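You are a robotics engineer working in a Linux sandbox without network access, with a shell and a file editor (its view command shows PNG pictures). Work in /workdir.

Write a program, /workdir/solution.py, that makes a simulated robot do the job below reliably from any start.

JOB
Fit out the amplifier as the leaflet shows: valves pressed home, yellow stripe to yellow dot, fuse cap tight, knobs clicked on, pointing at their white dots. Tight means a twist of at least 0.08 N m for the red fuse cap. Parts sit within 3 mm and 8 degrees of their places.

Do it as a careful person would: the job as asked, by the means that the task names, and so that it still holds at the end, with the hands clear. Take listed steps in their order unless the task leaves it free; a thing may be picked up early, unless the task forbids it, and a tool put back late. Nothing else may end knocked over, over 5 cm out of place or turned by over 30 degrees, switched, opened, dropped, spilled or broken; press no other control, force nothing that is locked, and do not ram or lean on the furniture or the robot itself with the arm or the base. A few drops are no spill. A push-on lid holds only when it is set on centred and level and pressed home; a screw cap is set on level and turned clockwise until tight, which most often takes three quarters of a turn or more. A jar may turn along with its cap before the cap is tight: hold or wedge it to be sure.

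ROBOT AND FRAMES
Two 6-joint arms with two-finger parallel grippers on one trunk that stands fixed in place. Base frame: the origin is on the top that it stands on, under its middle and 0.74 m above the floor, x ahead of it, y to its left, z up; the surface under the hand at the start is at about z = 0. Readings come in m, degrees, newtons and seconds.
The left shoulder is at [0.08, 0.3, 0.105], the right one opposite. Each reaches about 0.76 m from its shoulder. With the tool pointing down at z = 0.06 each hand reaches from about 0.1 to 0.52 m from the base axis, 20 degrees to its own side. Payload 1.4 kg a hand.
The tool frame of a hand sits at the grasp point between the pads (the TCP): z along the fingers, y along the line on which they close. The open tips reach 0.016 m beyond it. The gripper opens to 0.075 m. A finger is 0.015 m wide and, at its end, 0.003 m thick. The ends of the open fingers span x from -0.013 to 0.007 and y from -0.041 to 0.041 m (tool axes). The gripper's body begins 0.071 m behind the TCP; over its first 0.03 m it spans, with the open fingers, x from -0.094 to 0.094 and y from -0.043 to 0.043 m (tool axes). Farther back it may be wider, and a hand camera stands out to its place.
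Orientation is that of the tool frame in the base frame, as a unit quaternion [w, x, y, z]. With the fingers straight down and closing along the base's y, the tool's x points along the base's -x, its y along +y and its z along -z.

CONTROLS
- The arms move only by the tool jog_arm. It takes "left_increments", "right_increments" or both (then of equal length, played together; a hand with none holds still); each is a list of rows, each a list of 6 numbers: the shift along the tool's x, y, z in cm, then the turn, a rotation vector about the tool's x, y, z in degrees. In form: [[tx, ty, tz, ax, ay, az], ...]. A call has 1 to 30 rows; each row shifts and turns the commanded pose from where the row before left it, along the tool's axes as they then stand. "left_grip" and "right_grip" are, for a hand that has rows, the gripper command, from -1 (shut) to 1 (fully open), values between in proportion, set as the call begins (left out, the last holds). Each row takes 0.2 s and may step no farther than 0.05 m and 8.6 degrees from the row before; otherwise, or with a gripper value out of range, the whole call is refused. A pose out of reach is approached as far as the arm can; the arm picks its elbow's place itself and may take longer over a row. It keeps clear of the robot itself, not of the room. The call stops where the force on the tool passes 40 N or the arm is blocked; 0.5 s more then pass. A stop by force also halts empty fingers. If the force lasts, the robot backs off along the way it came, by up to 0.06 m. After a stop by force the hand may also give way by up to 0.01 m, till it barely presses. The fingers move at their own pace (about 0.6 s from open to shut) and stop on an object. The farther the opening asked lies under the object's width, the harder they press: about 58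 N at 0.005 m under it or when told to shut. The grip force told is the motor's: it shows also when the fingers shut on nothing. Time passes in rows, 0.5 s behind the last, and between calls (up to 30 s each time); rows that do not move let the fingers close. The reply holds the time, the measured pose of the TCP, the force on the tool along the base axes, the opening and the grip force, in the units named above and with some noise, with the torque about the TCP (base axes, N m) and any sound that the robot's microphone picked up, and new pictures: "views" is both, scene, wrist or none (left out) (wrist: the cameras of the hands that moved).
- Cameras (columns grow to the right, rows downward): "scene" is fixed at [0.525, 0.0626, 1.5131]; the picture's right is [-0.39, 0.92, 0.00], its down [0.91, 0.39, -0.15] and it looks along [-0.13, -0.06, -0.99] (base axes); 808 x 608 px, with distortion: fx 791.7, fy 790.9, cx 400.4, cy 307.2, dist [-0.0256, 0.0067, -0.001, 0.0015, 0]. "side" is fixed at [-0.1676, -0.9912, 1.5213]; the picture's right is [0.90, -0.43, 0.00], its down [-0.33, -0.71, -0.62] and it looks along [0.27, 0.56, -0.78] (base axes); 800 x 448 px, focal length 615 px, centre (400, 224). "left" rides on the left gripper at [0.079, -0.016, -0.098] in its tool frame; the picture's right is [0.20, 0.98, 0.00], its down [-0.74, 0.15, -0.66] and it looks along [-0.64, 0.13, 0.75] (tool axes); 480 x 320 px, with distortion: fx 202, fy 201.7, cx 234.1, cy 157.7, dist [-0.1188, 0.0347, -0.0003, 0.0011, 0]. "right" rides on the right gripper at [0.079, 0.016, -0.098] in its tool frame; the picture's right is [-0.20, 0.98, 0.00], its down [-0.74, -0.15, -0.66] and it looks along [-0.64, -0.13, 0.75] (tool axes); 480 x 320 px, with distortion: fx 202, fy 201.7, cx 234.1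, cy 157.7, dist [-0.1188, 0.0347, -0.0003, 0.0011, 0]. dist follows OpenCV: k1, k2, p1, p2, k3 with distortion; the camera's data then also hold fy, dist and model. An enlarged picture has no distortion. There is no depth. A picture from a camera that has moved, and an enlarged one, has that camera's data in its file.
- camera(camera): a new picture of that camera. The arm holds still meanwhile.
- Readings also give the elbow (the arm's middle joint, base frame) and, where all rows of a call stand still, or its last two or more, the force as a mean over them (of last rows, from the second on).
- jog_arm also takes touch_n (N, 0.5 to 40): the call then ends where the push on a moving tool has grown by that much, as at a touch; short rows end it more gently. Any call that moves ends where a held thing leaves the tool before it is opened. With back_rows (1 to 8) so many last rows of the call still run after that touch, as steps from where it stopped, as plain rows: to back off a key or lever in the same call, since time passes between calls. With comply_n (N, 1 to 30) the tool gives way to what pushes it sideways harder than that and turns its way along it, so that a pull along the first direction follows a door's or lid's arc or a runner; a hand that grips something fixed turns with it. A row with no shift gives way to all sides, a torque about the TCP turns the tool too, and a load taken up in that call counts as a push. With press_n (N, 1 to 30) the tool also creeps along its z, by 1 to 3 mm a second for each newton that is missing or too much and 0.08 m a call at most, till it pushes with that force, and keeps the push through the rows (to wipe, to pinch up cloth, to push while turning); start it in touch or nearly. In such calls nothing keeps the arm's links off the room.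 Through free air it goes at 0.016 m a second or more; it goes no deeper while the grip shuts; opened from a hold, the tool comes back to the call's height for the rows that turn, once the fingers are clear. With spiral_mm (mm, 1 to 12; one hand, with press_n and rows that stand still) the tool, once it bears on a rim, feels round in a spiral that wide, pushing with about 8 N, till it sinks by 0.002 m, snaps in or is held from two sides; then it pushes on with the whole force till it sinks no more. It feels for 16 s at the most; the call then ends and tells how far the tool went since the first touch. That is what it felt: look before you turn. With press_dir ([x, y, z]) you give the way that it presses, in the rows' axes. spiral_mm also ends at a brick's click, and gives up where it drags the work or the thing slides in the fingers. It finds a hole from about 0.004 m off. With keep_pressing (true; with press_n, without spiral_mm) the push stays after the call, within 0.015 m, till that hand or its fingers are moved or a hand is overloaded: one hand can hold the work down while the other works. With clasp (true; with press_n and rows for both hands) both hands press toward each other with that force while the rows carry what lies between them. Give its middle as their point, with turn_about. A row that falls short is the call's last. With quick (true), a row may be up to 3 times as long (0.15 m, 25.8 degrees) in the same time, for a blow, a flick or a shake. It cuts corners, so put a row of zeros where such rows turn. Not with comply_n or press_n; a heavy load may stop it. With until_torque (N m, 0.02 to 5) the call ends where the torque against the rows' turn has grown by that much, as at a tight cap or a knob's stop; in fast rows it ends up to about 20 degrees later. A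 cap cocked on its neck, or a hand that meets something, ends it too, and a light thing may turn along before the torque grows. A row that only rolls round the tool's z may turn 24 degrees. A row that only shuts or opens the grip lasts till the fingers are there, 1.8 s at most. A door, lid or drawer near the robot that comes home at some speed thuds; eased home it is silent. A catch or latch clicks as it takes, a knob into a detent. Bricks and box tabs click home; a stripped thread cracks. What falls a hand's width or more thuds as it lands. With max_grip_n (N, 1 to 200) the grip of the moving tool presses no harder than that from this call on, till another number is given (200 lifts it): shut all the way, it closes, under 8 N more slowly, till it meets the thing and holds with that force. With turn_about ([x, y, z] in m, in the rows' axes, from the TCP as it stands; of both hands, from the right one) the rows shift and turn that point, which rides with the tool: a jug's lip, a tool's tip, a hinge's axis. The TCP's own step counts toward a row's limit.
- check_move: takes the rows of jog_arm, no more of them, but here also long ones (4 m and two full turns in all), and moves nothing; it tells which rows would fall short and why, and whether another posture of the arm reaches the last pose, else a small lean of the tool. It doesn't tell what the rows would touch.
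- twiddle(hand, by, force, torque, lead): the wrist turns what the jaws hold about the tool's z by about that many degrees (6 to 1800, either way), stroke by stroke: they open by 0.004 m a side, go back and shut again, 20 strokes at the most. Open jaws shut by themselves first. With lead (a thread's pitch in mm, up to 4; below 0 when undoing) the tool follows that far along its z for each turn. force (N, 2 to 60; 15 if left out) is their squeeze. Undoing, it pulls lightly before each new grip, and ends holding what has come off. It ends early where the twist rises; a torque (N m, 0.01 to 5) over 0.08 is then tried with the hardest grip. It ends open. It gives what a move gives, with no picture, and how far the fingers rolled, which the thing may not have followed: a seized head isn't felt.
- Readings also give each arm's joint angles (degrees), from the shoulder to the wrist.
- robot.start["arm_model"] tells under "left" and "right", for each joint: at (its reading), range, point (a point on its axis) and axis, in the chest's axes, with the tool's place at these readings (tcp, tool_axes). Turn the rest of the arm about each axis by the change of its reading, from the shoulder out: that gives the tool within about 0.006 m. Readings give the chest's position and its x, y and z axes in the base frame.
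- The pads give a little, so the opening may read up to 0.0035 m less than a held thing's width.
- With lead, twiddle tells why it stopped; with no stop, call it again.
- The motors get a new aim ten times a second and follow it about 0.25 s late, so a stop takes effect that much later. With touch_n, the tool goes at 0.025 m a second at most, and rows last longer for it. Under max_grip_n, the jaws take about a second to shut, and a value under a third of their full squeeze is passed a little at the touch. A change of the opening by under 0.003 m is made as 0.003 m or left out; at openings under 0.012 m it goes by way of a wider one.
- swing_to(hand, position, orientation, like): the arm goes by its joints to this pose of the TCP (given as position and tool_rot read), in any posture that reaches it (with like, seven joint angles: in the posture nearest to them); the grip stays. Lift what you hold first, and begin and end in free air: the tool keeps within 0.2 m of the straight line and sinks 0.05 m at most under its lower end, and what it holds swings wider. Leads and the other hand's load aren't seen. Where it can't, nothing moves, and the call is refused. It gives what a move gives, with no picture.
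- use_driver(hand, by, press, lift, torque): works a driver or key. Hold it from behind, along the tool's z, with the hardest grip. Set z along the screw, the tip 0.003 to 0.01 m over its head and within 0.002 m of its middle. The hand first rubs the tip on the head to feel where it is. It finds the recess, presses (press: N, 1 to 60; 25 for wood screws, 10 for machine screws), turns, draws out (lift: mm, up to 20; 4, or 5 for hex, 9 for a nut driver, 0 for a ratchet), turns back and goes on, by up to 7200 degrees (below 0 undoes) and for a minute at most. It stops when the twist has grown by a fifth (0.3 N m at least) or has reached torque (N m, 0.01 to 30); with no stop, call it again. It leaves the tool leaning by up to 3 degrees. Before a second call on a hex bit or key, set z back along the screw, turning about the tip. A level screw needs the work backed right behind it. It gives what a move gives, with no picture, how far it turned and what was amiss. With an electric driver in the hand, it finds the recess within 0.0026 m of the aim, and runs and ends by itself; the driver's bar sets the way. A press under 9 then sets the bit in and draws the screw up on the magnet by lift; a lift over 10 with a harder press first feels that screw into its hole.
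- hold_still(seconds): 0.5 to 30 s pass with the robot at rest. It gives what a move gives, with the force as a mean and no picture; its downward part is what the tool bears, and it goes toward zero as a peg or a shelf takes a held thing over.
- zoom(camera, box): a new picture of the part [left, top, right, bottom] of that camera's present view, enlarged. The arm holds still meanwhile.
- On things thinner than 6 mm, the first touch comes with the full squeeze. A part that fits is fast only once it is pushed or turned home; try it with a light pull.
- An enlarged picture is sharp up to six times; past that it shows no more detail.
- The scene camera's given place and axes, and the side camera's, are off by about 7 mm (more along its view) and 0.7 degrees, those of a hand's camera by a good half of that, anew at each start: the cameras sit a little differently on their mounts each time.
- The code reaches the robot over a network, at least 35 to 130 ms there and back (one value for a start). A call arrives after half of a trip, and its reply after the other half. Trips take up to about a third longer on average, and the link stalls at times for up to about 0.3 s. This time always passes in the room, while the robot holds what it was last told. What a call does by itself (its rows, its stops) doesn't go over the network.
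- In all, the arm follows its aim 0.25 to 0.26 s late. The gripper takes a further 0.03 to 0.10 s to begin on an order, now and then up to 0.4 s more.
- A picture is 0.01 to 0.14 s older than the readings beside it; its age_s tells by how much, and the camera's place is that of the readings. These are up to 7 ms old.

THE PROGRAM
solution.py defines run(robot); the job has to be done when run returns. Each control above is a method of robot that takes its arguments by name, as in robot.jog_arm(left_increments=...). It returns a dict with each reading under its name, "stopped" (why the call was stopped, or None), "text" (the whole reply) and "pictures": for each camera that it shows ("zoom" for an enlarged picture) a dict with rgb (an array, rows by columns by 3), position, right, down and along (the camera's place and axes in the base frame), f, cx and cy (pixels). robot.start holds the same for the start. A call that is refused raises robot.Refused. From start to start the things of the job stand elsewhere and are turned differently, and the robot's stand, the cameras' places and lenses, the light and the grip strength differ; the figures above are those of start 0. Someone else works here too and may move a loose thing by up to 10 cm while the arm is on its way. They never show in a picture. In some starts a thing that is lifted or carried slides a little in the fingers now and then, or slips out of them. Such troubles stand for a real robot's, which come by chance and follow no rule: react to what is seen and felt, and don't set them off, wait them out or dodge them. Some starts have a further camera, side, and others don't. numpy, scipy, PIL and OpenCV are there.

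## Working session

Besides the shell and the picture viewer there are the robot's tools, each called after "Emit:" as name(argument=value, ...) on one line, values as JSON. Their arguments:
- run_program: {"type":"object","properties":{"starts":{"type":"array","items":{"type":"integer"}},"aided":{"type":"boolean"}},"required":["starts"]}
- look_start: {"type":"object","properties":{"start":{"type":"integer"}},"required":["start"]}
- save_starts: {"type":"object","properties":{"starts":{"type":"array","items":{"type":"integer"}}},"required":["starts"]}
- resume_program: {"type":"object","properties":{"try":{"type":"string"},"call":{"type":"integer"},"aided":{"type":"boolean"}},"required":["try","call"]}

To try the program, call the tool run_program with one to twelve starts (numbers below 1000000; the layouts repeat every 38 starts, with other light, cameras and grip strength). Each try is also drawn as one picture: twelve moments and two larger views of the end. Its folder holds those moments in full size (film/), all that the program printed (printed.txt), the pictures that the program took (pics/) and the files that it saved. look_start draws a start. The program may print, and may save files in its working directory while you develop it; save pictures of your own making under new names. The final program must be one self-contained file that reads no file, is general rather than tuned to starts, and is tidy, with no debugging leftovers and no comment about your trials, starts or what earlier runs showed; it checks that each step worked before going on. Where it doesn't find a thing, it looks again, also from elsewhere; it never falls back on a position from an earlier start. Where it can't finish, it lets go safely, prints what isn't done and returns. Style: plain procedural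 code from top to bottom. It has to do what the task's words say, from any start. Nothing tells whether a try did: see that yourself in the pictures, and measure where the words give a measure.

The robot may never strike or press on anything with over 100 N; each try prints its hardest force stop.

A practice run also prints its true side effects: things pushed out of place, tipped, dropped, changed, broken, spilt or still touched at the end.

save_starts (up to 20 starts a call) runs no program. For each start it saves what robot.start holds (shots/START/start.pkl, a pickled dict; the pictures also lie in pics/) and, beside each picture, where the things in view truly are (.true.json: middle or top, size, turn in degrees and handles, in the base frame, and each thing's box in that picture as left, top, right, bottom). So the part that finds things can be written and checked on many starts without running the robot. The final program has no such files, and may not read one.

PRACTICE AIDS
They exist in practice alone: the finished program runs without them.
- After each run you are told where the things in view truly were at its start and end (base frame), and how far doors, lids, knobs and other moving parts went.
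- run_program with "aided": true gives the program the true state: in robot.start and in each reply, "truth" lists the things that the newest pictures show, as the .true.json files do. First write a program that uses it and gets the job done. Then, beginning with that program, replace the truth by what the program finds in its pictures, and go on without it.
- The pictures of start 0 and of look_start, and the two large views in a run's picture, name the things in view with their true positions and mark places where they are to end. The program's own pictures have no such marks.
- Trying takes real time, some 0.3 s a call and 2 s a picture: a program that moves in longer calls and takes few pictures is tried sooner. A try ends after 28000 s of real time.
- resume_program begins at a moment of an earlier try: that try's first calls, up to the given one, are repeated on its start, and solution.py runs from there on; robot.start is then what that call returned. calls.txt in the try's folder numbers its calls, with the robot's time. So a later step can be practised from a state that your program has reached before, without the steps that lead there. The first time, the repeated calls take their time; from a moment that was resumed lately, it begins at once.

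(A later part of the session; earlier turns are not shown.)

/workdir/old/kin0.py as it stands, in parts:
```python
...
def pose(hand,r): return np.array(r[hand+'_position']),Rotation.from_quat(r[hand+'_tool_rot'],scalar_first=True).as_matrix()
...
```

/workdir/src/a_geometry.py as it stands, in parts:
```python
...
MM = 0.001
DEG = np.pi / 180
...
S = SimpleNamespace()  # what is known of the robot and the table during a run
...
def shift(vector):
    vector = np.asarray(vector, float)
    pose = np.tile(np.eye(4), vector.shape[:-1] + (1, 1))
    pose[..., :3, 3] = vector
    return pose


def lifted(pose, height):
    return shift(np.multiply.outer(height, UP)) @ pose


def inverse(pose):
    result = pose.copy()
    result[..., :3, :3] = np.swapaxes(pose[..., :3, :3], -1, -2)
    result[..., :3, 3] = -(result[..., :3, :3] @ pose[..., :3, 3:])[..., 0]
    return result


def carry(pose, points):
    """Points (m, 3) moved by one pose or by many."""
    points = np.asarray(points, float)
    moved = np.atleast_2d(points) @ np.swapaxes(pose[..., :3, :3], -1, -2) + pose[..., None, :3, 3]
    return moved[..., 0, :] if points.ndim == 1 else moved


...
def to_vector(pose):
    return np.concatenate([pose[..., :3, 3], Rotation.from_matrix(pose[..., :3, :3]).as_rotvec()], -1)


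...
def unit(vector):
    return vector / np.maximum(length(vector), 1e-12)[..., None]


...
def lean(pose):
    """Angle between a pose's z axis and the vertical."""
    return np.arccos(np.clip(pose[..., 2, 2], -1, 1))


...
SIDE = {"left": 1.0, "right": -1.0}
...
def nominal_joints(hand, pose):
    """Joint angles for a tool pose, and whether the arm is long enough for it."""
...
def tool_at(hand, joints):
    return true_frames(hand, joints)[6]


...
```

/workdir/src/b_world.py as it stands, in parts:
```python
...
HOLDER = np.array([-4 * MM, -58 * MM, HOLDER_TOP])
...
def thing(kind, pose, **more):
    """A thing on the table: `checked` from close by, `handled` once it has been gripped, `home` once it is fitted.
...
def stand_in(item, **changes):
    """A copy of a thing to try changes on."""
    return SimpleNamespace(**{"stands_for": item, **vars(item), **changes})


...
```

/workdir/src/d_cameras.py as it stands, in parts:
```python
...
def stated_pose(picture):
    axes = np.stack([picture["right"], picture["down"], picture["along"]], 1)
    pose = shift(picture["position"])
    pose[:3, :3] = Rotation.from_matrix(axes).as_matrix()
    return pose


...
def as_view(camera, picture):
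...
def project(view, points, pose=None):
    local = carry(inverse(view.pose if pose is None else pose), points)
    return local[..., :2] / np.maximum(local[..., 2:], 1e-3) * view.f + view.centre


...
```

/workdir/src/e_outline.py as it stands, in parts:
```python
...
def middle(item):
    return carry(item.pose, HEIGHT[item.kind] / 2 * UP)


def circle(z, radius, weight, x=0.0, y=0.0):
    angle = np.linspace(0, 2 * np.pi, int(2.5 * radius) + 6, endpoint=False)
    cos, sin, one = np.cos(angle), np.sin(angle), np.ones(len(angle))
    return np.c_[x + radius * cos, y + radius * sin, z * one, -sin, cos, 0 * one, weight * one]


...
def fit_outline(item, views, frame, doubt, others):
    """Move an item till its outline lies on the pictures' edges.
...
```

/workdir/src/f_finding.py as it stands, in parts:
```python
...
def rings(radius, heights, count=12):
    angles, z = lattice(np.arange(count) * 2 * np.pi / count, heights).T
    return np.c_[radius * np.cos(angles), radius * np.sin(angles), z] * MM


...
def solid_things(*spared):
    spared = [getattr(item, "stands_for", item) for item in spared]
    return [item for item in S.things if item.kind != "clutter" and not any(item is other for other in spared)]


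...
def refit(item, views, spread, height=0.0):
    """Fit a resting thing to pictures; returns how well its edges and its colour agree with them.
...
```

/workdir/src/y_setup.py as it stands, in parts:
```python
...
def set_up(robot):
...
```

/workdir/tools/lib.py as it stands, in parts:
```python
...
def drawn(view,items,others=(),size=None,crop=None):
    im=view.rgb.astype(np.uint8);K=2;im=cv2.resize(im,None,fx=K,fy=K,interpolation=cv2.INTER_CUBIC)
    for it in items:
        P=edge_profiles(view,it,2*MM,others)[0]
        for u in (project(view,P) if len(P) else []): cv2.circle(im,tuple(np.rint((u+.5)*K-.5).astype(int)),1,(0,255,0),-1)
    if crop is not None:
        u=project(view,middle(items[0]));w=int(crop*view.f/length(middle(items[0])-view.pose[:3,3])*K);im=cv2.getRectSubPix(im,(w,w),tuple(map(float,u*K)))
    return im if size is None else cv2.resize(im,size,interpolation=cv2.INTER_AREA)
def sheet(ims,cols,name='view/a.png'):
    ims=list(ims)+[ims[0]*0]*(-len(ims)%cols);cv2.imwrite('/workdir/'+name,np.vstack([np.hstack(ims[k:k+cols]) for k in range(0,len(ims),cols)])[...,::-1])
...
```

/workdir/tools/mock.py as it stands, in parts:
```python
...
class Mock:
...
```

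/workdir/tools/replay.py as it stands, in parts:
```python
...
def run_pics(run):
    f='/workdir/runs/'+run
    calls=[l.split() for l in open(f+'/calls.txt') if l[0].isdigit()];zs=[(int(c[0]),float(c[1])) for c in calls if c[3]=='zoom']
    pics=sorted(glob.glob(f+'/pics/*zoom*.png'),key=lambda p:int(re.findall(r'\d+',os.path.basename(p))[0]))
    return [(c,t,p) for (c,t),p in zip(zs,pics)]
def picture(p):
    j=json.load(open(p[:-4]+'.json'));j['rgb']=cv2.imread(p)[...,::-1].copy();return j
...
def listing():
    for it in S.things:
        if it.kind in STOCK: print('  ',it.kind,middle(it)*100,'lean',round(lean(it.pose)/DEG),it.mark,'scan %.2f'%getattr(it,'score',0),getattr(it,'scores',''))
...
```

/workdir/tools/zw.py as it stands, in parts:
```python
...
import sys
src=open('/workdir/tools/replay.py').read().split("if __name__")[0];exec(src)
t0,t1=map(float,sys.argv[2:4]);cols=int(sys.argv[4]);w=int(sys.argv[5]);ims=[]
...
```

View /workdir/view/b.png

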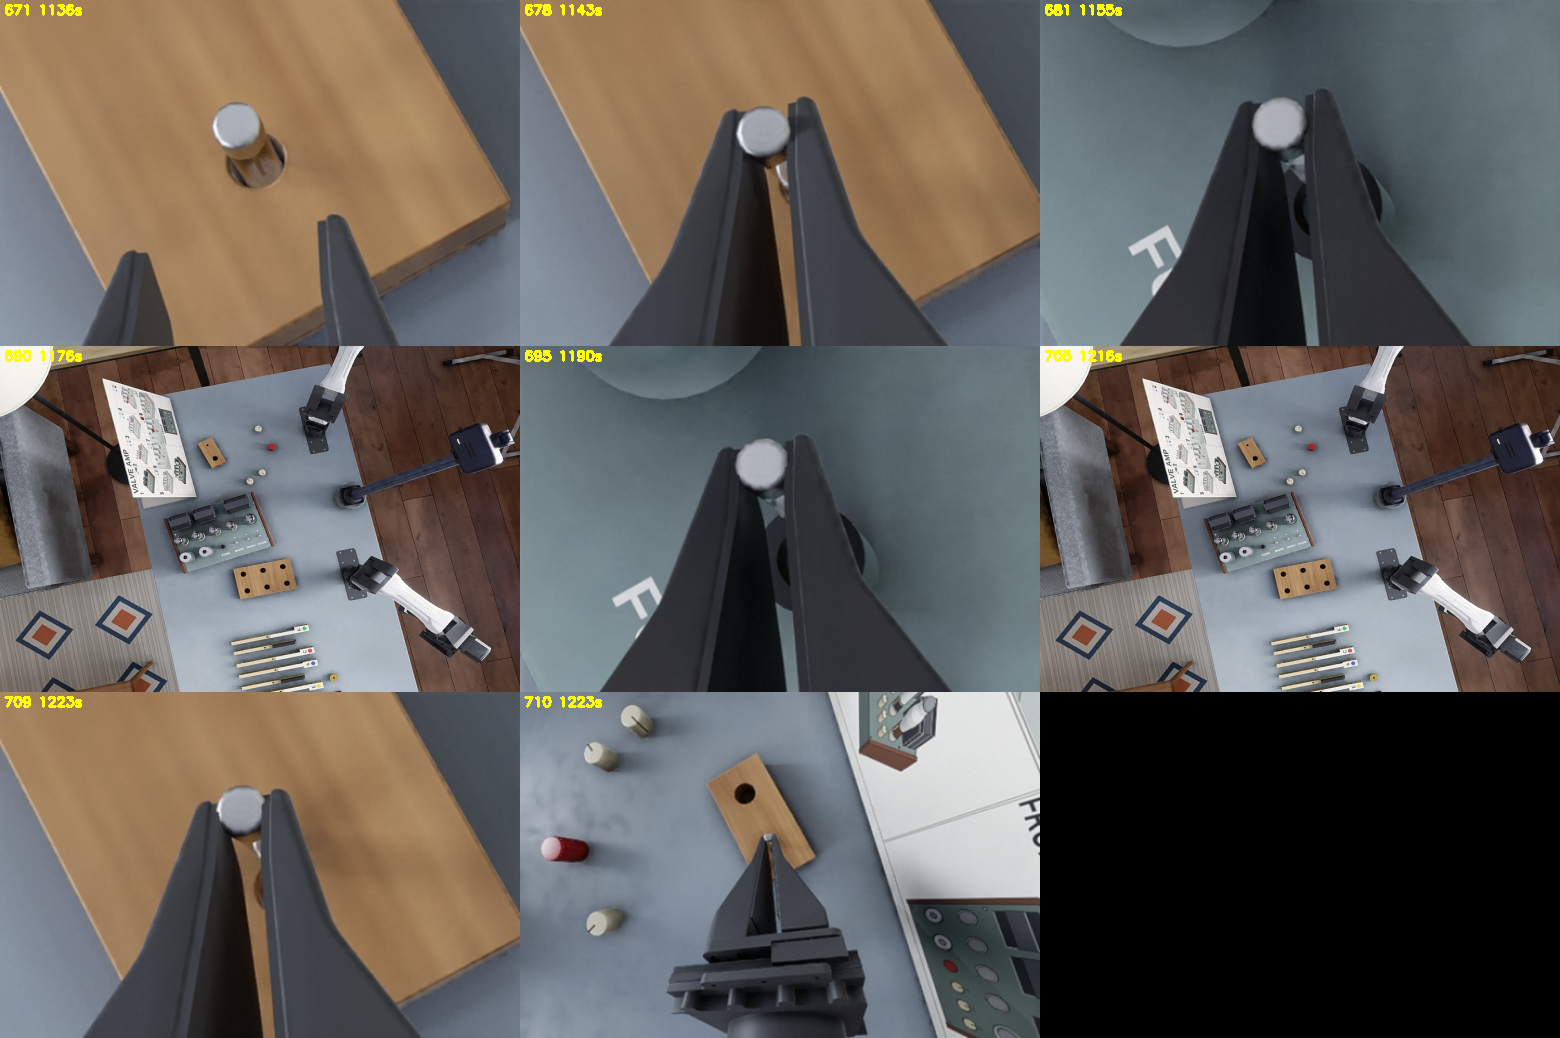

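View /workdir/view/a.png

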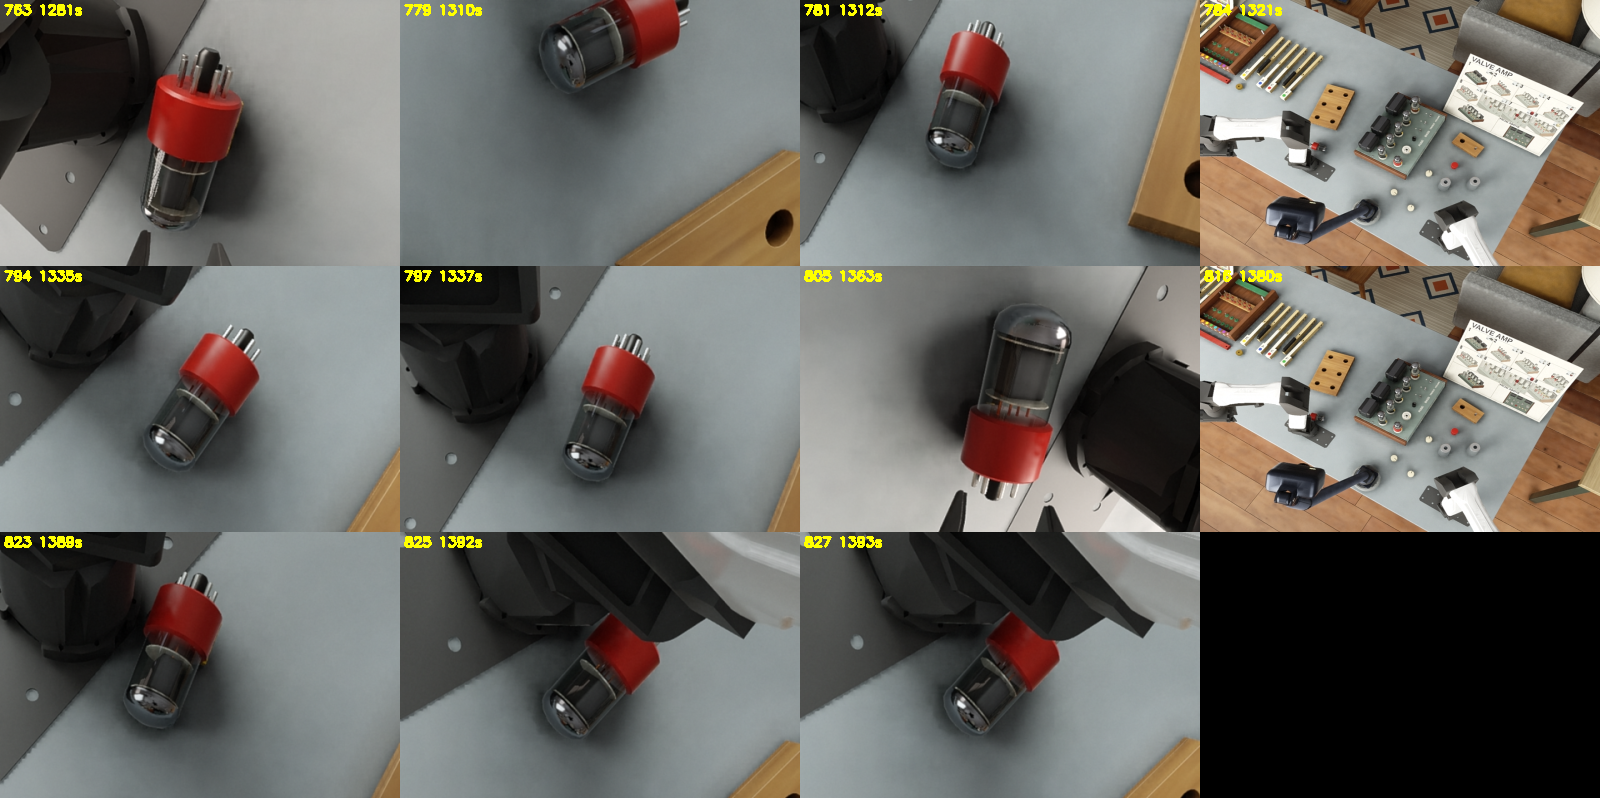

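```bash
cd /workdir; cat tools/replay.py; sed -n 1,130p src/d_cameras.py; ls data/rp_054*
```

```text
"""usage: replay.py RUN [solution file] -- replays a run's preparation from its saved pictures; saves data/rp_RUN.pkl"""
import sys,json,re
exec(open('/workdir/tools/lib.py').read());exec(open('/workdir/tools/mock.py').read())
def run_pics(run):
    f='/workdir/runs/'+run
    calls=[l.split() for l in open(f+'/calls.txt') if l[0].isdigit()];zs=[(int(c[0]),float(c[1])) for c in calls if c[3]=='zoom']
    pics=sorted(glob.glob(f+'/pics/*zoom*.png'),key=lambda p:int(re.findall(r'\d+',os.path.basename(p))[0]))
    return [(c,t,p) for (c,t),p in zip(zs,pics)]
def picture(p):
    j=json.load(open(p[:-4]+'.json'));j['rgb']=cv2.imread(p)[...,::-1].copy();return j
class Done(Exception):pass
class Replay(Mock):
    def __init__(self,start,run):
        super().__init__(start);self.pics=run_pics(run);self.k=0
    def zoom(self,camera,box):
        c,t,p=self.pics[self.k];self.k+=1;j=picture(p);S.calls=c
        P=S.scene_pose if camera=='scene' else self.T[camera]@S.arm[camera].mount
        if length(P[:3,3]-j['position'])>.04: raise Done('diverged at call %d (%s, off %.3f)'%(c,camera,length(P[:3,3]-j['position'])))
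        return {'pictures':{'zoom':j}}
def log(*a): print('[%d]'%getattr(S,'calls',0),*a,flush=True)
def save(name): pickle.dump({k:v for k,v in vars(S).items() if k!='robot'},open('/workdir/data/'+name,'wb'))
def listing():
    for it in S.things:
        if it.kind in STOCK: print('  ',it.kind,middle(it)*100,'lean',round(lean(it.pose)/DEG),it.mark,'scan %.2f'%getattr(it,'score',0),getattr(it,'scores',''))
if __name__=='__main__':
    run=sys.argv[1];n=run.split('start')[1]
    set_up(Replay(pickle.load(open('/workdir/shots/%s/start.pkl'%n,'rb')),run))
    def checkpoint(name): save('rp_%s_cal.pkl'%run);log('calibrated')
    try: prepare()
    except Done as e: print(e)
    listing();save('rp_%s.pkl'%run)


# ---------------------------------------------------------------- cameras

def stated_pose(picture):
    axes = np.stack([picture["right"], picture["down"], picture["along"]], 1)
    pose = shift(picture["position"])
    pose[:3, :3] = Rotation.from_matrix(axes).as_matrix()
    return pose


def hand_camera(hand, joints, errors=None):
    errors = S.arm[hand].errors if errors is None else errors
    return true_frames(hand, joints, errors)[6] @ S.arm[hand].mount @ from_vector(errors[3])


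def camera_pose(camera):
    return S.scene_pose if camera == "scene" else hand_camera(camera, S.arm[camera].joints)


def raw_pixels(camera, pose, points):
    """Where points fall in a camera's plain, distorted picture."""
    lens = S.lens[camera]
    local = carry(inverse(pose), points)
    flat = local[..., :2] / np.maximum(local[..., 2:], 1e-3)
    square = np.minimum((flat ** 2).sum(-1, keepdims=True), 3.0)
    k1, k2 = lens.get("dist", (0, 0))[:2]
    return flat * (1 + k1 * square + k2 * square ** 2) * lens["f"] + [lens["cx"], lens["cy"]]


def picture_size(camera):
    return np.array(S.lens[camera]["rgb"].shape[1::-1])


def in_frame(camera, pose, points, border):
    pixels = raw_pixels(camera, pose, points)
    return ((pixels > border) & (pixels < picture_size(camera) - border)).all(-1)


def around(points, border):
    """Points that enclose the given ones with a border."""
    return (np.atleast_2d(points)[:, None] + border * np.vstack([np.eye(3), -np.eye(3)])).reshape(-1, 3)


def look(camera, points=None):
    """An undistorted picture that is enlarged to just show these points."""
    size = picture_size(camera)
    centre, half = size / 2, size / 2
    if points is not None:
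        pixels = np.clip(raw_pixels(camera, camera_pose(camera), points), 0, size)
        half = half * np.clip(((np.ptp(pixels, axis=0) + 6) / size).max(), 1 / 6, 1)
        centre = np.clip((pixels.min(0) + pixels.max(0)) / 2, half, size - half)
    picture = S.robot.zoom(camera=camera, box=[int(round(v)) for v in np.r_[centre - half, centre + half]])
    return as_view(camera, picture["pictures"]["zoom"])


def as_view(camera, picture):
    view = SimpleNamespace(camera=camera, rgb=np.uint8(picture["rgb"]), f=picture["f"],
                           centre=np.array([picture["cx"], picture["cy"]]) - 0.5, pose=S.scene_pose,
                           size=np.array(picture["rgb"].shape[1::-1]), colours={})
    if camera != "scene":
        view.joints = nominal_joints(camera, stated_pose(picture) @ inverse(S.arm[camera].mount))[0]
        view.pose = hand_camera(camera, view.joints)
    view.robot = robot_balls(view)
    return view


def project(view, points, pose=None):
    local = carry(inverse(view.pose if pose is None else pose), points)
    return local[..., :2] / np.maximum(local[..., 2:], 1e-3) * view.f + view.centre


def sample(view, points, image=None):
    """The picture's values at world points (..., 3); NaN outside the picture."""
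    image = view.rgb if image is None else image
    pixels = np.clip(project(view, points.reshape(-1, 3)), -9, 9999).astype(np.float32)
    padded = np.resize(pixels, (len(pixels) // 1000 + 1, 1000, 2))
    values = cv2.remap(image, padded, None, cv2.INTER_LINEAR).reshape((-1,) + image.shape[2:])[:len(pixels)]
    values = values.astype(np.float32)
    column, row = pixels.T
    values[(column < 0) | (row < 0) | (column > view.size[0] - 1) | (row > view.size[1] - 1)] = np.nan
    return values.reshape(points.shape[:-1] + image.shape[2:])


def plane_points(pose, half, step):
    """A grid on the x-y plane of a pose; the first index runs along x."""
    xs, ys = (np.arange(-round(h / step), round(h / step) + 1) * step for h in np.broadcast_to(half, 2))
    return carry(pose, lattice(xs, ys, [0.0])).reshape(len(xs), len(ys), 3)


def ring_mean(image, inner, outer):
    """Mean of an image over a ring (radii in cells) round each cell, leaving out NaN."""
    radius = np.hypot(*np.mgrid[-int(outer):int(outer) + 1, -int(outer):int(outer) + 1])
    ring = ((radius >= inner) & (radius <= outer)).astype(np.float32)
    known = cv2.filter2D(np.isfinite(image).astype(np.float32), -1, ring)
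    return np.where(known > 0.5 * ring.sum(), cv2.filter2D(np.nan_to_num(image), -1, ring) / (known + 1e-6), np.nan)


def peak(image):
    """Place (to a fraction of a cell) and value of an image's maximum; no value on its border."""
    i, j = np.unravel_index(image.argmax(), image.shape)
    if not (0 < i < image.shape[0] - 1 and 0 < j < image.shape[1] - 1):
        return np.array([i, j]), -np.inf
    lines = image[i - 1:i + 2, j], image[i, j - 1:j + 2]
    return np.array([i, j]) + [(a - c) / min(2 * (a - 2 * b + c), -1e-9) for a, b, c in lines], image[i, j]


# ---------------------------------------------------------------- the chassis as a measuring standard

def socket_pattern(view, guess, reach, turns, scales=(1.0,)):
    """Search round a guessed chassis pose for the seven white sockets.

    Returns the best chassis pose and, for each socket that shows, its number and pixel.
    """
    step, span = 2 * MM, 80
    points = plane_points(lifted(guess, SOCKET_TOP), reach + span * step, step)
    white = np.log(sample(view, points).min(2) + 10)
    rim = ring_mean(white, 5.5, 7)
    response = np.nan_to_num(np.minimum(rim - ring_mean(white, 10, 12), 3 * (rim - ring_mean(white, 0, 5))))
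    response = np.clip(response, 0, 0.5)
    wide, size = ndimage.gaussian_filter(response, 1), len(response) - 2 * span
    best = (-1.0,)
    for angle, scale in lattice(turns, scales):
        cells = np.rint(carry(turn(2, angle), SOCKETS)[:, :2] * scale / step).astype(int) + span
        total = sum(wide[i:i + size, j:j + size] for i, j in cells)
        if total.max() > best[0]:
            best = total.max(), angle, cells, np.array(np.unravel_index(total.argmax(), total.shape))
    _, angle, cells, corner = best
    found = []
    for number, (i, j) in enumerate(cells + corner):
data/rp_054_start314.pkl
data/rp_054_start314_cal.pkl
data/rp_054_start316.pkl
data/rp_054_start316_cal.pkl
data/rp_054_start317.pkl
data/rp_054_start317_cal.pkl
data/rp_054_start319.pkl
data/rp_054_start319_cal.pkl
```

```bash
cd /workdir; cat src/b_world.py; cat src/c_motion.py | sed -n 1,225p
```

```text
# ---------------------------------------------------------------- shapes

# The chassis frame has x along the long side and y toward the transformers.
PLATE, SOCKET_TOP, HOLDER_TOP, SHAFT_TOP = 52 * MM, 66 * MM, 74 * MM, 68 * MM
SOCKETS = np.array([[x, y, SOCKET_TOP / MM] for x, y in
                    ((-124, 6), (-66, 6), (-8, 6), (50, 6), (118, 6), (-124, -58), (-60, -58))]) * MM
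HOLDER = np.array([-4 * MM, -58 * MM, HOLDER_TOP])
SHAFTS = np.array([[x, -58, SHAFT_TOP / MM] for x in (44, 85, 126)]) * MM
YELLOW_DOTS = SOCKETS - [0, 13.5 * MM, 0]
WHITE_DOTS = np.array([[x, -39 * MM, PLATE] for x in SHAFTS[:, 0]])
LEAD, THREAD = 1.5 * MM, 4.5 * MM  # how far the fuse cap goes down in one turn, and in all
KEY_PLAY = 13 * DEG  # how far a valve can turn either way in its socket
BLOCK_TOP = 18 * MM
HOLES = {"large block": lattice((-33, 33), (-70, 0, 70), [18]) * MM, "small block": np.array([[-27, 0, 18]]) * MM}
FUSE_HOLE = np.array([33, 0, 18]) * MM
CELL, CLUTTER_TOP = 2 * MM, 26 * MM


def box(x, y, z, rounding=0.0):
    """A solid from its spans in mm; `rounding` rounds its upright edges."""
    spans = np.array([x, y, z]) * MM
    return spans.mean(1), (spans[:, 1] - spans[:, 0]) / 2, rounding * MM


def rod(radius, bottom, top, x=0.0, y=0.0):
    return box((x - radius, x + radius), (y - radius, y + radius), (bottom, top), radius)


SOLIDS = {
    "tall": [rod(16, 0, 22), rod(14.5, 22, 91), rod(10, -13, 0)],
    "short": [rod(16, 0, 22), rod(14, 22, 58), rod(10, -13, 0)],
    "fat": [rod(16, 0, 102), rod(19.5, 32, 80), rod(22, 44, 70), rod(10, -13, 0)],
    "can": [rod(19.5, 0, 79)],
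    "fuse": [rod(3, 0, 32)],
    "cap": [rod(13, 0, 26)],
    "knob": [rod(12, 0, 18)],
    "large block": [box((-60, 60), (-100, 100), (0, 18))],
    "small block": [box((-56, 56), (-28, 28), (0, 18))],
    "chassis": ([box((-164, 164), (-112, 112), (0, PLATE / MM + 2)), rod(8, 0, HOLDER_TOP / MM, *HOLDER[:2] / MM)]
                + [box(x, (50, 105), (0, 104), 5) for x in ((-144, -72), (-56, 16), (54, 143))]
                + [rod(17, 0, z, x, y) for x, y, z in SOCKETS / MM]
                + [rod(3, 0, z, x, y) for x, y, z in SHAFTS / MM]),
    "leaflet": [box((-220, 220), (-10, 305), (-120, 8))],
    "clutter": [box((0, 760), (0, 1600), (0, CLUTTER_TOP / MM))],
    "mast": [rod(58, 0, 80), rod(42, 0, 900)],
    "pedestal": [rod(36, -105, 35), box((-37, 37), (-100, 100), (-105, -101))],
    "base": [box((-36, 36), (-100, 100), (-105, -38), 30)],  # the robot keeps its hand clear of this
    "upper arm": [box((-32, 32), (-42, 42), (-32, 300), 15)],
    "forearm": [box((-35, 40), (-40, 40), (-35, 90), 10), box((0, 215), (-34, 34), (25, 92), 10)],
    "hand": [box((-150, 110), (-70, 70), (-280, 20), 30)],
}
CORNERS = {kind: np.concatenate([centre + half * lattice((-1, 1), (-1, 1), (-1, 1)) for centre, half, _ in solids])
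           for kind, solids in SOLIDS.items()}


def thing(kind, pose, **more):
    """A thing on the table: `checked` from close by, `handled` once it has been gripped, `home` once it is fitted.

    Its stripe or pointer lies toward +x; that `mark` is unseen (so guessed), rough or exact.
    """
    return SimpleNamespace(kind=kind, pose=pose, checked=False, handled=False, home=False, mark="unseen", drags=0,
                           **more)


def stand_in(item, **changes):
    """A copy of a thing to try changes on."""
    return SimpleNamespace(**{"stands_for": item, **vars(item), **changes})


def solid_distance(solids, points):
    """Signed distance of points from a set of solids."""
    nearest = np.inf
    for centre, half, rounding in solids:
        x, y, z = (np.abs(points[..., k] - centre[k]) - half[k] for k in range(3))
        x, y = x + rounding, y + rounding
        flat = np.hypot(np.maximum(x, 0), np.maximum(y, 0)) + np.minimum(np.maximum(x, y), 0) - rounding
        solid = np.hypot(np.maximum(flat, 0), np.maximum(z, 0)) + np.minimum(np.maximum(flat, z), 0)
        nearest = np.minimum(nearest, solid)
    return nearest


def clutter_distance(item, points):
    """Distance of points from the things that are no part of the job, as mapped on the table."""
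    cells = np.clip(np.rint(points[:, :2] / CELL).astype(int), 0, np.array(item.map.shape) - 1)
    flat, z = item.map[cells[:, 0], cells[:, 1]], points[:, 2] - CLUTTER_TOP
    return np.hypot(np.maximum(flat, 0), np.maximum(z, 0)) + np.minimum(np.maximum(flat, z), 0)


def corners(item):
    return carry(item.pose, CORNERS[item.kind])


def gap(points, radii, things, table, enough=0.05):
    """Least gap between each set of balls (n, m, 3) and the things or the table, if not enough."""
    flat, size = points.reshape(-1, 3), np.broadcast_to(radii, points.shape[:-1]).ravel()
    low, high = np.ascontiguousarray(flat.T) - size - enough, np.ascontiguousarray(flat.T) + size + enough
    least, most, nearest = low.min(1, initial=9), high.max(1, initial=-9), flat[:, 2] - table
    for item in things:
        hull = corners(item)
        start, end = hull.min(0), hull.max(0)
        if (start < most).all() and (end > least).all():
            near = np.flatnonzero((low[2] < end[2]) & (low[0] < end[0]) & (high[0] > start[0])
                                  & (low[1] < end[1]) & (high[1] > start[1]))
            local = carry(inverse(item.pose), flat[near])
            found = (clutter_distance(item, local) if item.kind == "clutter"
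                     else solid_distance(SOLIDS[item.kind], local))
            nearest[near] = np.minimum(nearest[near], found)
    return (nearest - size).reshape(points.shape[:-1]).min(-1, initial=enough)


def finger_back(z):
    """The x of a finger's slanting edge at this z, both in mm in the tool frame."""
    return np.interp(z, (-52, -36, -10, 16), (-93, -55, -30, -6))


def finger_balls(opening):
    """Rows of x, y, z and radius that outline the fingers in the tool frame."""
    rows = []
    for z in (16.5, 11, 5, -2, -10, -18, -26, -35, -44, -53):
        radius = np.interp(z, (-43, -25, -10, 16), (10, 6, 3, 1.5))
        front, back = 6.5 - radius, finger_back(z) + radius
        for x in np.linspace(front, back, int((front - back) / (4 + 1.2 * radius)) + 2):
            rows += [(x, side * (opening / MM / 2 + radius), z, radius) for side in (-1, 1)]
    return np.array(rows) * MM


def body_balls(hand):
    """Balls that outline the rest of the gripper and its camera."""
    rows = [(x, y, -72, 14) for x in (-82, -57, -32, -6) for y in (-32, -11, 11, 32)]
    rows += [(-44, 0, z, 32) for z in (-105, -135, -165)] + [(-80, 0, -96, 18)]
    rows += [(x, -SIDE[hand] * x / 5, -117 + x / 10, 8) for x in (0, 15, 30, 45, 60)]
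    return np.array(rows + [(87, -18 * SIDE[hand], -108, 21)]) * MM


def part_balls(kind):
    """Balls that outline a round part in its own frame."""
    rows = []
    for centre, half, radius in SOLIDS[kind]:
        rim = min(radius, 5 * MM)
        for z in np.linspace(rim - half[2], half[2] - rim, int(half[2] / (8 * MM)) + 2) + centre[2]:
            rows += [(*(radius - rim) * np.array([np.cos(a), np.sin(a)]), z, rim) for a in np.arange(8) * np.pi / 4]
    return np.array(rows)


ARM_BALLS = {1: [(0, 0, 150, 42), (0, 0, 205, 45), (0, 0, 264, 55)],
             2: [(0, 0, 50, 52), (50, 0, 60, 42), (95, 0, 60, 38), (140, 0, 60, 38), (185, 0, 60, 40),
                 (245, 0, 60, 48)],
             3: [(37, 0, 0, 38), (74, 0, 0, 36), (74, 0, 42, 36), (74, 0, 80, 38)]}


def arm_things(hand, joints):
    frames = true_frames(hand, joints)
    return [thing("upper arm", frames[1]), thing("forearm", frames[2]), thing("hand", frames[6])]


def fixed_things():
    """The robot's mast and the pedestals of its arms."""
    origin = np.mean([arm.errors[2, :3] for arm in S.arm.values()], 0) * [1, 1, 0]
    return [thing("mast", shift(origin))] + [thing("pedestal", shift(origin + shoulder(hand))) for hand in SIDE]


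def own_gap(hand, joints, balls):
    """Room between what rides on the tool and the rest of its arm, both as they are and as the robot reckons them."""
    balls, true, read = np.vstack([balls, body_balls(hand)]), true_frames(hand, joints), link_frames(hand, joints)
    upper, fore, read_upper, base = (
        (solid_distance(SOLIDS[kind], carry(inverse(frame) @ tools, balls[:, :3])) - balls[:, 3]).min(-1)
        for kind, frame, tools in (("upper arm", true[1], true[6]), ("forearm", true[2], true[6]),
                                   ("upper arm", read[1], read[6]), ("base", shift(shoulder(hand)), read[6])))
    ahead = (inverse(read[0]) @ read[4])[..., 0, 3] - 0.06  # near the first joint's axis the posture may flip
    room = np.min([upper - 2 * MM, read_upper - 12 * MM, base - 12 * MM, ahead / 2], 0)
    return np.where(fore > 8 * MM, room, -1.0)


def clearance(hand, joints, balls, things, enough=0.05):
    """Least gap between an arm and the things or the robot itself, at each row of joint readings.

    `balls` is what rides on the tool besides the gripper's body: fingers and load.
    """
    if len(joints) > 500:
        return in_batches(lambda some: clearance(hand, some, balls, things, enough), joints, 500)
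    frames = true_frames(hand, joints)
    groups = [(6, np.vstack([balls, body_balls(hand)]))] + [(k, np.array(rows) * MM) for k, rows in ARM_BALLS.items()]
    points = np.concatenate([carry(frames[k], rows[:, :3]) for k, rows in groups], -2)
    radii = np.concatenate([rows[:, 3] for _, rows in groups])
    return np.minimum(own_gap(hand, joints, balls), gap(points, radii, things + fixed_things(), 0.0, enough))


# ---------------------------------------------------------------- moving

HEADROOM = 0.13  # all loose things are lower than this
LEEWAY = np.array([0.8, 1.2, 1.2, 2.5, 2.5, 2.5]) * DEG  # how far an aim may lead a joint in free air


def read_pose(reply, hand):
    pose = shift(reply[hand + "_position"])
    pose[:3, :3] = Rotation.from_quat(reply[hand + "_tool_rot"], scalar_first=True).as_matrix()
    return pose


def take_in(reply):
    for hand, arm in S.arm.items():
        arm.joints = nominal_joints(hand, read_pose(reply, hand))[0]
        arm.opening = reply[hand + "_grip_width"]
    S.reply, S.clicked = reply, S.clicked or "snap" in str(reply.get("heard"))


def tool(hand):
    return tool_at(hand, S.arm[hand].joints)


def subdivided(start, end, step):
    """Joint rows from just after `start` to `end`, none farther apart than `step`."""
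    return np.linspace(start, end, int(np.abs(end - start).max() / step) + 2)[1:]


def row_poses(hand, start, end, pace):
    """Nominal tool poses, one per row, along a straight line in joint space."""
    poses = link_frames(hand, np.vstack([start, subdivided(start, end, 0.25 * DEG)]))[6]
    steps = to_vector(inverse(poses[:-1]) @ poses[1:])
    effort = np.maximum(length(steps[:, :3]) / 0.04, length(steps[:, 3:]) / (7.5 * DEG))
    effort = np.r_[0, np.cumsum(np.maximum(effort, np.abs(end - start).max() / len(steps) / (9 * DEG)))] / pace
    shares = np.interp(np.linspace(0, effort[-1], int(effort[-1]) + 2)[1:], effort, np.linspace(0, 1, len(effort)))
    return list(link_frames(hand, start + shares[:, None] * (end - start))[6])


def send(hand, aims, pace=1.0, **options):
    """Lead the commanded joints through these aims; a repeated aim makes a pause."""
    arm = S.arm[hand]
    poses = [link_frames(hand, arm.aim)[6]]
    for start, end in zip([arm.aim] + list(aims), aims):
        poses += row_poses(hand, start, end, pace)
    poses = np.array(poses)
    rows = (to_vector(inverse(poses[:-1]) @ poses[1:]) * np.repeat([100, 1 / DEG], 3)).tolist()
    arm.aim = np.array(aims[-1])
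    for first in range(0, len(rows), 30):
        take_in(S.robot.jog_arm(**{hand + "_increments": rows[first:first + 30]}, **options))
        reason = S.reply["stopped"] or next((told for key, told in S.reply.items() if "out of reach" in key), None)
        if reason:
            command(hand, arm.joints)
            raise Setback(f"the {hand} arm stopped: {reason}")


def command(hand, joints):
    """State the joints' aim outright; rows only add to it, and their small errors add up."""
    pose, S.arm[hand].aim = link_frames(hand, joints)[6], joints
    try:
        take_in(S.robot.swing_to(hand=hand, position=pose[:3, 3].tolist(), like=S.reply[hand + "_joint angles"],
                                 orientation=Rotation.from_matrix(pose[:3, :3]).as_quat(scalar_first=True).tolist()))
    except S.robot.Refused:
        log('SWING REFUSED')  # dev
        take_in(S.robot.hold_still(seconds=0.5))


def set_jaws(hand, opening, force=200):
    arm = S.arm[hand]
    arm.asked = opening
    send(hand, [arm.aim], **{hand + "_grip": float(np.clip(opening / 0.0375 - 1, -1, 1))}, max_grip_n=force)


def load_balls(hand):
    """Balls for the fingers as they stand and for what they hold."""
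    arm = S.arm[hand]
    balls = finger_balls(max(arm.opening, arm.asked))
    if arm.held:
        load = part_balls(arm.held.kind)
        balls = np.vstack([balls, np.c_[carry(arm.hold, load[:, :3]), load[:, 3]]])
    return balls


def obstacles(hand, *spared):
    spared = spared + tuple(arm.held for arm in S.arm.values())
    things = [item for item in S.things if not any(item is other for other in spared)]
    return things + arm_things(OTHER[hand], S.arm[OTHER[hand]].joints)


def lowest(hand, joints, balls):
    """Height of the lowest point of the hand and its load."""
    balls, tools = np.vstack([balls, body_balls(hand)]), tool_at(hand, joints)
    return (tools[..., 2, :3] @ balls[:, :3].T - balls[:, 3]).min(-1) + tools[..., 2, 3]


def plan_path(hand, start, end, margin, climb):
    """Joint waypoints that keep a margin to everything, by growing trees from both ends.

    Away from its ends the path climbs (metres per radian) over whatever may stand about unseen.
    """
    balls, things = load_balls(hand), obstacles(hand)
    ends = np.array([start, end])
    at_ends, low_ends = clearance(hand, ends, balls, things) - 2 * MM, lowest(hand, ends, balls) - 2 * MM
    weights = np.array([1.0, 1.0, 0.8, 0.5, 0.4, 0.3])

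    def free_part(a, b):
        rows = subdivided(a * weights, b * weights, 1.2 * DEG) / weights
        from_ends = length((rows[:, None] - ends) * weights)
        needed = np.minimum(margin, (at_ends + 0.05 * from_ends).min(1))
        height = np.minimum(HEADROOM, (low_ends + climb * from_ends).min(1))
        blocked = np.flatnonzero((clearance(hand, rows, balls, things) < needed) | (lowest(hand, rows, balls) < height))
        return rows[:max(blocked[0] - 1, 0)] if len(blocked) else rows, not len(blocked)

    def grow(tree, target):
        parent = length((np.array([node for node, _ in tree]) - target) * weights).argmin()
        rows, reached = free_part(tree[parent][0], target)
        if len(rows):
            tree.append((rows[-1], parent))
        return len(rows) > 0, reached

    def branch(tree):
        nodes, index = [], len(tree) - 1
        while index is not None:
            node, index = tree[index]
            nodes.append(node)
        return nodes

    if free_part(start, end)[1]:
        return [end]
    trees = [(start, None)], [(end, None)]
    for attempt in range(500):
        one, other = trees[attempt % 2], trees[1 - attempt % 2]
        spread = min(8 + attempt / 2, 60) * DEG
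        target = one[0][0] + S.random.uniform(0, 0.6) * (other[0][0] - one[0][0]) + S.random.normal(0, spread, 6)
        target = np.clip(target, LOW + 4 * DEG, HIGH - 4 * DEG)
        target[2] = max(target[2], -60 * DEG)
        if grow(one, target)[0] and grow(other, one[-1][0])[1]:
            break
    else:
        return None
    path = branch(trees[0])[::-1] + branch(trees[1])[1:]
    for _ in range(30):
        i, j = np.sort(S.random.uniform(0, len(path) - 1, 2))
        a, b = (path[int(k)] + k % 1 * (path[int(k) + 1] - path[int(k)]) for k in (i, j))
        if int(i) < int(j) and free_part(a, b)[1]:
            path = path[:int(i) + 1] + [a, b] + path[int(j) + 1:]
    kept = [0]
    while kept[-1] < len(path) - 1:
        kept.append(next(k for k in range(len(path) - 1, kept[-1], -1)
                         if k == kept[-1] + 1 or free_part(path[kept[-1]], path[k])[1]))
    return [path[k] for k in kept[1:]]


def travel(hand, joints):
    """Go to these joint readings round whatever is in the way."""
    arm = S.arm[hand]
    for margin, climb in ((0.03, 0.2), (0.02, 0.05), (0.01, 0.0)):
        path = plan_path(hand, arm.aim, joints, margin, climb)
        if path:
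            arm.refuge = None
            send(hand, np.repeat(path, 2, axis=0))
            if np.abs(arm.aim - arm.joints).max() > 0.8 * DEG:
                was = (arm.aim - arm.joints) / DEG  # dev
                command(hand, joints)
                log('  resync', hand, was, (arm.aim - arm.joints) / DEG)  # dev
            arm.refuge = tool(hand)  # where to draw back to after a setback
            return
    raise Setback(f"no free path for the {hand} arm")


def parked(hand, swing=125):
    return np.array([swing * SIDE[hand], -15, 10, 75, 0, 0]) * DEG


def park(hand, swing=125):
    if np.abs(S.arm[hand].aim - parked(hand, swing)).max() > DEG:
        travel(hand, parked(hand, swing))


def between(start, end, step=0.012):
    """Poses along a straight line from just after `start` to `end`."""
    change = to_vector(inverse(start) @ end)
    count = int(max(length(change[:3]) / step, length(change[3:]) / (4 * DEG))) + 2
    return start @ from_vector(np.linspace(0, 1, count)[1:, None] * change)


def nearest_joints(hand, pose):
    """Joint readings for a pose; where it is just out of reach, the fingertips keep to it and the tool leans."""
    joints, room = joints_for(hand, pose)
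    if room > 0.5 * DEG:
        return joints
    low, high = np.maximum(LOW + DEG, [-9, -9, -64 * DEG, -9, -9, -9]), HIGH - DEG

    def misfit(trial):
        change = to_vector(shift(-FINGERTIP) @ inverse(pose) @ tool_at(hand, trial) @ shift(FINGERTIP))
        return change / np.repeat([1.5 * MM, 10 * DEG], 3)

    fit = least_squares(misfit, np.clip(joints, low + 0.01, high - 0.01), bounds=(low, high))
    if length(fit.fun) > 1:
        raise Setback(f"a pose is out of the {hand} arm's reach")
    return fit.x


def glide(hand, pose):
    """Move the tool along a straight line."""
    arm = S.arm[hand]
    joints = [nearest_joints(hand, step) for step in between(tool(hand), pose)]
    send(hand, joints + np.clip(arm.aim - arm.joints, -0.5 * DEG, 0.5 * DEG), 0.3)


def steer(hand, pose, point, tolerance=0.7 * MM):
    """Correct the tool's pose till a point on it is in place, the height counting less; returns what is left."""
    arm, wanted = S.arm[hand], nearest_joints(hand, pose)
    for corrections in range(7):
        miss = length((carry(tool(hand), point) - carry(pose, point)) * [1, 1, 0.5])
        if miss < tolerance or corrections == 6:
            return miss
        send(hand, [wanted + np.clip(arm.aim - wanted + 0.8 * (wanted - arm.joints), -LEEWAY, LEEWAY)])


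def bearing(hand, pose, point, force):
    """The joint aim with which the tool, held up at this pose, presses down at a point with a force."""
    joints = joints_for(hand, pose)[0]
    return joints + joint_torques(true_frames(hand, joints), carry(pose, point), -force * UP) / STIFFNESS
```

```bash
cd /workdir; export OMP_NUM_THREADS=1 OPENBLAS_NUM_THREADS=1; sed -n 1,205p src/e_outline.py | grep -n "def \|robot" ; grep -n "def robot_balls" -A32 src/*.py | cut -d- -f3- ; grep -n "def in_sight" -A16 src/*.py | cut -d- -f3-; cat tools/lib.py | head -60
```

```text
37:def middle(item):
41:def circle(z, radius, weight, x=0.0, y=0.0):
47:def block_edges(kind):
55:def dome_edge(eye, z, radius, rise, weight):
65:def round_edges(kind, eye):
82:def outline(kind, eye):
88:def robot_balls(view):
89:    """Balls in the world that cover the robot as it stands when a picture is taken."""
101:def toward_eye(view, points):
106:def facing(view, points, item):
111:def in_sight(view, points, others=()):
112:    """Which points lie in a picture, hidden neither by the robot nor by these things."""
116:    centres = view.robot[:, :3] - eye
119:             & ((centres ** 2).sum(1) - along ** 2 < view.robot[:, 3] ** 2)).any(1)
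126:def edge_profiles(view, item, reach, others):
154:def fit_outline(item, views, frame, doubt, others):
179:def best_step(effect, weights, strength, state):
193:def fine_step(effect, weights, strength, state):
src/e_outline.py:88:def robot_balls(view):
    """Balls in the world that cover the robot as it stands when a picture is taken."""
    found = []
    for hand, arm in S.arm.items():
        frames = true_frames(hand, view.joints if hand == view.camera else arm.joints)
        groups = [(6, finger_balls(arm.opening)), (6, body_balls(hand)[:-1 if hand == view.camera else None])]
        groups += [(k, np.array(balls) * MM) for k, balls in ARM_BALLS.items() if hand != view.camera]
        groups += [(k, lattice([0], [0], heights, [radius]) * MM)
                   for k, heights, radius in ((0, (-75, -45), 36), (1, (0, 45, 95), 44))]
        found += [np.c_[carry(frames[k], balls[:, :3]), balls[:, 3] * 1.15 + MM] for k, balls in groups]
    return np.vstack(found)


def toward_eye(view, points):
    """Steps from each point toward a view's camera."""
    return points[:, None] + unit(view.pose[:3, 3] - points)[:, None] * np.geomspace(1.5 * MM, 0.12, 20)[:, None]


def facing(view, points, item):
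    """Which points an item's own body leaves in sight."""
    return solid_distance(OPAQUE[item.kind], carry(inverse(item.pose), toward_eye(view, points))).min(1) > 0


def in_sight(view, points, others=()):
    """Which points lie in a picture, hidden neither by the robot nor by these things."""
    if len(points) > 2000:
        return in_batches(lambda some: in_sight(view, some, others), points, 2000)
    eye = view.pose[:3, 3]
    centres = view.robot[:, :3] - eye
    along = unit(points - eye) @ centres.T
    seen = ~((along > 0) & (along < length(points - eye)[:, None])
             & ((centres ** 2).sum(1) - along ** 2 < view.robot[:, 3] ** 2)).any(1)
    seen &= (np.abs(project(view, points) + 0.5 - view.size / 2) < view.size / 2 - 3).all(1)
src/e_outline.py:111:def in_sight(view, points, others=()):
    """Which points lie in a picture, hidden neither by the robot nor by these things."""
    if len(points) > 2000:
        return in_batches(lambda some: in_sight(view, some, others), points, 2000)
    eye = view.pose[:3, 3]
    centres = view.robot[:, :3] - eye
    along = unit(points - eye) @ centres.T
    seen = ~((along > 0) & (along < length(points - eye)[:, None])
             & ((centres ** 2).sum(1) - along ** 2 < view.robot[:, 3] ** 2)).any(1)
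    seen &= (np.abs(project(view, points) + 0.5 - view.size / 2) < view.size / 2 - 3).all(1)
    if others and seen.any():
        seen[seen] = gap(toward_eye(view, points[seen]), np.zeros(1), others, -1.0, 0.0) > -MM
    return seen


def edge_profiles(view, item, reach, others):
    """How strong an edge the picture has across each visible point of an item's outline.
# offline access to the program's modules
import glob,pickle,sys,os,time
for f in sorted(glob.glob('/workdir/src/[a-z]_*.py')): exec(compile(open(f).read(),f,'exec'))
np.set_printoptions(precision=2,suppress=True,linewidth=170)
def fake(start): set_up(SimpleNamespace(start=start))
def drawn(view,items,others=(),size=None,crop=None):
    im=view.rgb.astype(np.uint8);K=2;im=cv2.resize(im,None,fx=K,fy=K,interpolation=cv2.INTER_CUBIC)
    for it in items:
        P=edge_profiles(view,it,2*MM,others)[0]
        for u in (project(view,P) if len(P) else []): cv2.circle(im,tuple(np.rint((u+.5)*K-.5).astype(int)),1,(0,255,0),-1)
    if crop is not None:
        u=project(view,middle(items[0]));w=int(crop*view.f/length(middle(items[0])-view.pose[:3,3])*K);im=cv2.getRectSubPix(im,(w,w),tuple(map(float,u*K)))
    return im if size is None else cv2.resize(im,size,interpolation=cv2.INTER_AREA)
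def sheet(ims,cols,name='view/a.png'):
    ims=list(ims)+[ims[0]*0]*(-len(ims)%cols);cv2.imwrite('/workdir/'+name,np.vstack([np.hstack(ims[k:k+cols]) for k in range(0,len(ims),cols)])[...,::-1])
def log(*a): print(*a)
def versus(it,view=None): return ''
def checkpoint(n): pass
def keep_views(*a): pass
```

```bash
cd /workdir; export OMP_NUM_THREADS=1 OPENBLAS_NUM_THREADS=1; cat > /tmp/t316.py <<'E'
import sys
exec(open('/workdir/tools/replay.py').read().split("if __name__")[0])
def load(n,name):
    set_up(Mock(pickle.load(open('/workdir/shots/%d/start.pkl'%n,'rb'))))
    vars(S).update(pickle.load(open('/workdir/data/'+name,'rb')))
def getview(run,call,hand,opening):
    p=[p for c,t,p in run_pics(run) if c==call][0];j=picture(p)
    S.arm[hand].opening=opening
    v=as_view(hand,j);S.arm[hand].joints=v.joints;S.arm[hand].aim=v.joints
    return v
if __name__=='__main__':
    load(316,'rp_054_start316.pkl');run='054_start316';listing()
    fuse=[i for i in S.things if i.kind=='fuse'][0];hand='right'
    for c in (671,678,681,695):
        j=picture([p for cc,t,p in run_pics(run) if cc==c][0])
        print(c,[ (h,nominal_joints(h,stated_pose(j)@inverse(S.arm[h].mount))[1]) for h in SIDE],j['position'])
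    ims=[]
    v=getview(run,671,hand,.02);p0=fuse.pose.copy()
    print('score',refit(fuse,[v],1*MM,0),(fuse.pose-p0)[:3,3]*1000);ims.append(drawn(v,[fuse],size=(600,600),crop=.04))
    tr=stand_in(fuse);fr=shift(middle(tr));tr.pose,sc=fit_outline(tr,[v],fr,np.array([1*MM,1*MM,1e-6,5*DEG,5*DEG,1e-6]),solid_things(fuse));print('free lean',sc,lean(tr.pose)/DEG,tr.pose[:3,2],(tr.pose-p0)[:3,3]*1000)
    v=getview(run,678,hand,.005);T=tool_at(hand,v.joints);print('tool',T[:3,3]*1000,T[:3,2],'fuse',fuse.pose[:3,3]*1000)
    T0=lifted(T,-.022);hold=inverse(T0)@fuse.pose;print('hold',to_vector(hold)*np.repeat([1000,1/DEG],3))
    for c in (678,681,695):
        v=getview(run,c,hand,.005);T=tool_at(hand,v.joints);it=thing('fuse',T@hold)
        im=cv2.resize(v.rgb,None,fx=2,fy=2,interpolation=cv2.INTER_CUBIC)
        hol=S.chassis.pose@shift(HOLDER)
        for P,col in ((carry(it.pose,rings(3,[0,32],24)),(0,255,0)),(carry(hol,rings(3.75,[0],24)),(255,0,0)),(carry(hol,rings(8,[0],36)),(255,0,0))):
            for u in project(v,P): cv2.circle(im,tuple(np.rint((u+.5)*2-.5).astype(int)),1,col,-1)
        u=project(v,middle(it))*2;ims.append(cv2.resize(cv2.getRectSubPix(im,(360,360),tuple(map(float,u))),(600,600)))
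        print(c,'foot-holder',(it.pose-hol)[:3,3]*1000,'lean',lean(it.pose)/DEG,'ray',unit(middle(it)-v.pose[:3,3]))
    sheet(ims,2)
E
python3 /tmp/t316.py 2>&1 | tail -40
```

```text
   small block [ 42.56 -27.92   0.9 ] lean 0 unseen scan 0.74 
   large block [35.24 25.23  0.9 ] lean 0 unseen scan 0.62 
   tall [35.24 21.89  6.35] lean 0 exact scan 0.72 [np.float64(0.6680052915930436), np.float64(0.3701884597450763), np.float64(0.3725134871999334)]
   short [28.2  21.89  4.7 ] lean 0 exact scan 0.65 [np.float64(0.3153774804828053), np.float64(0.710927696554715), np.float64(0.3442289516246883)]
   fat [42.24 21.78  6.9 ] lean 0 exact scan 0.64 [np.float64(0.39500849641483077), np.float64(0.33867286730868706), np.float64(0.6036636442241292)]
   can [21.98 -6.42  3.95] lean 0 unseen scan 0.65 [np.float64(0.6989177422257247)]
   knob [ 31.91 -13.67   0.9 ] lean 0 exact scan 0.79 [np.float64(0.7225034276930765)]
   can [15.39 -7.44  3.95] lean 0 unseen scan 0.63 [np.float64(0.6799284456488217)]
   knob [ 24.26 -34.13   0.9 ] lean 0 exact scan 0.75 [np.float64(0.6970258058418419)]
   fuse [ 43.38 -31.43   2.  ] lean 0 unseen scan 0.72 [np.float64(0.6500408328644722)]
   knob [ 26.89 -16.22   0.9 ] lean 0 exact scan 0.71 [np.float64(0.7102444797207061)]
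   tall [52.62 29.48  1.42] lean 91 exact scan 0.65 [np.float64(0.6736988071399194)]
   short [ 39.87 -14.99   1.47] lean 96 exact scan 0.65 [np.float64(0.6275067611249904)]
   cap [ 21.31 -25.57   1.3 ] lean 0 unseen scan 0.64 [np.float64(0.7184792581296009)]
   tall [47.95 38.17  1.52] lean 91 exact scan 0.61 [np.float64(0.6452098304498165)]
   tall [18.62 30.12  1.38] lean 93 unseen scan 0.59 [np.float64(0.5689629281020988)]
671 [('left', np.False_), ('right', np.True_)] [0.4565, -0.3581, 0.1799]
678 [('left', np.False_), ('right', np.True_)] [0.4594, -0.3369, 0.1764]
681 [('left', np.True_), ('right', np.True_)] [0.4318, 0.0802, 0.2484]
695 [('left', np.True_), ('right', np.True_)] [0.432, 0.0805, 0.2494]
score 0.5827821494221707 [ 0.35 -0.67 -0.  ]
free lean 0.6228982625351523 3.009940310253471 [ 0.03 -0.05  1.  ] [-0.13 -0.09  0.02]
tool [ 432.31 -322.65   58.05] [ 0.06  0.7  -0.71] fuse [ 434.15 -314.98    4.  ]
hold [-17.13   1.19  28.18  58.15 124.4   23.92]
678 foot-holder [ -29.78 -413.64  -48.  ] lean 1.2074182697257333e-06 ray [-0.11  0.17 -0.98]
681 foot-holder [-0.8  -2.6  10.11] lean 0.5240568921948853 ray [ 0.18  0.09 -0.98]
695 foot-holder [-0.11 -2.11 11.16] lean 0.35969299356280127 ray [ 0.18  0.09 -0.98]
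```

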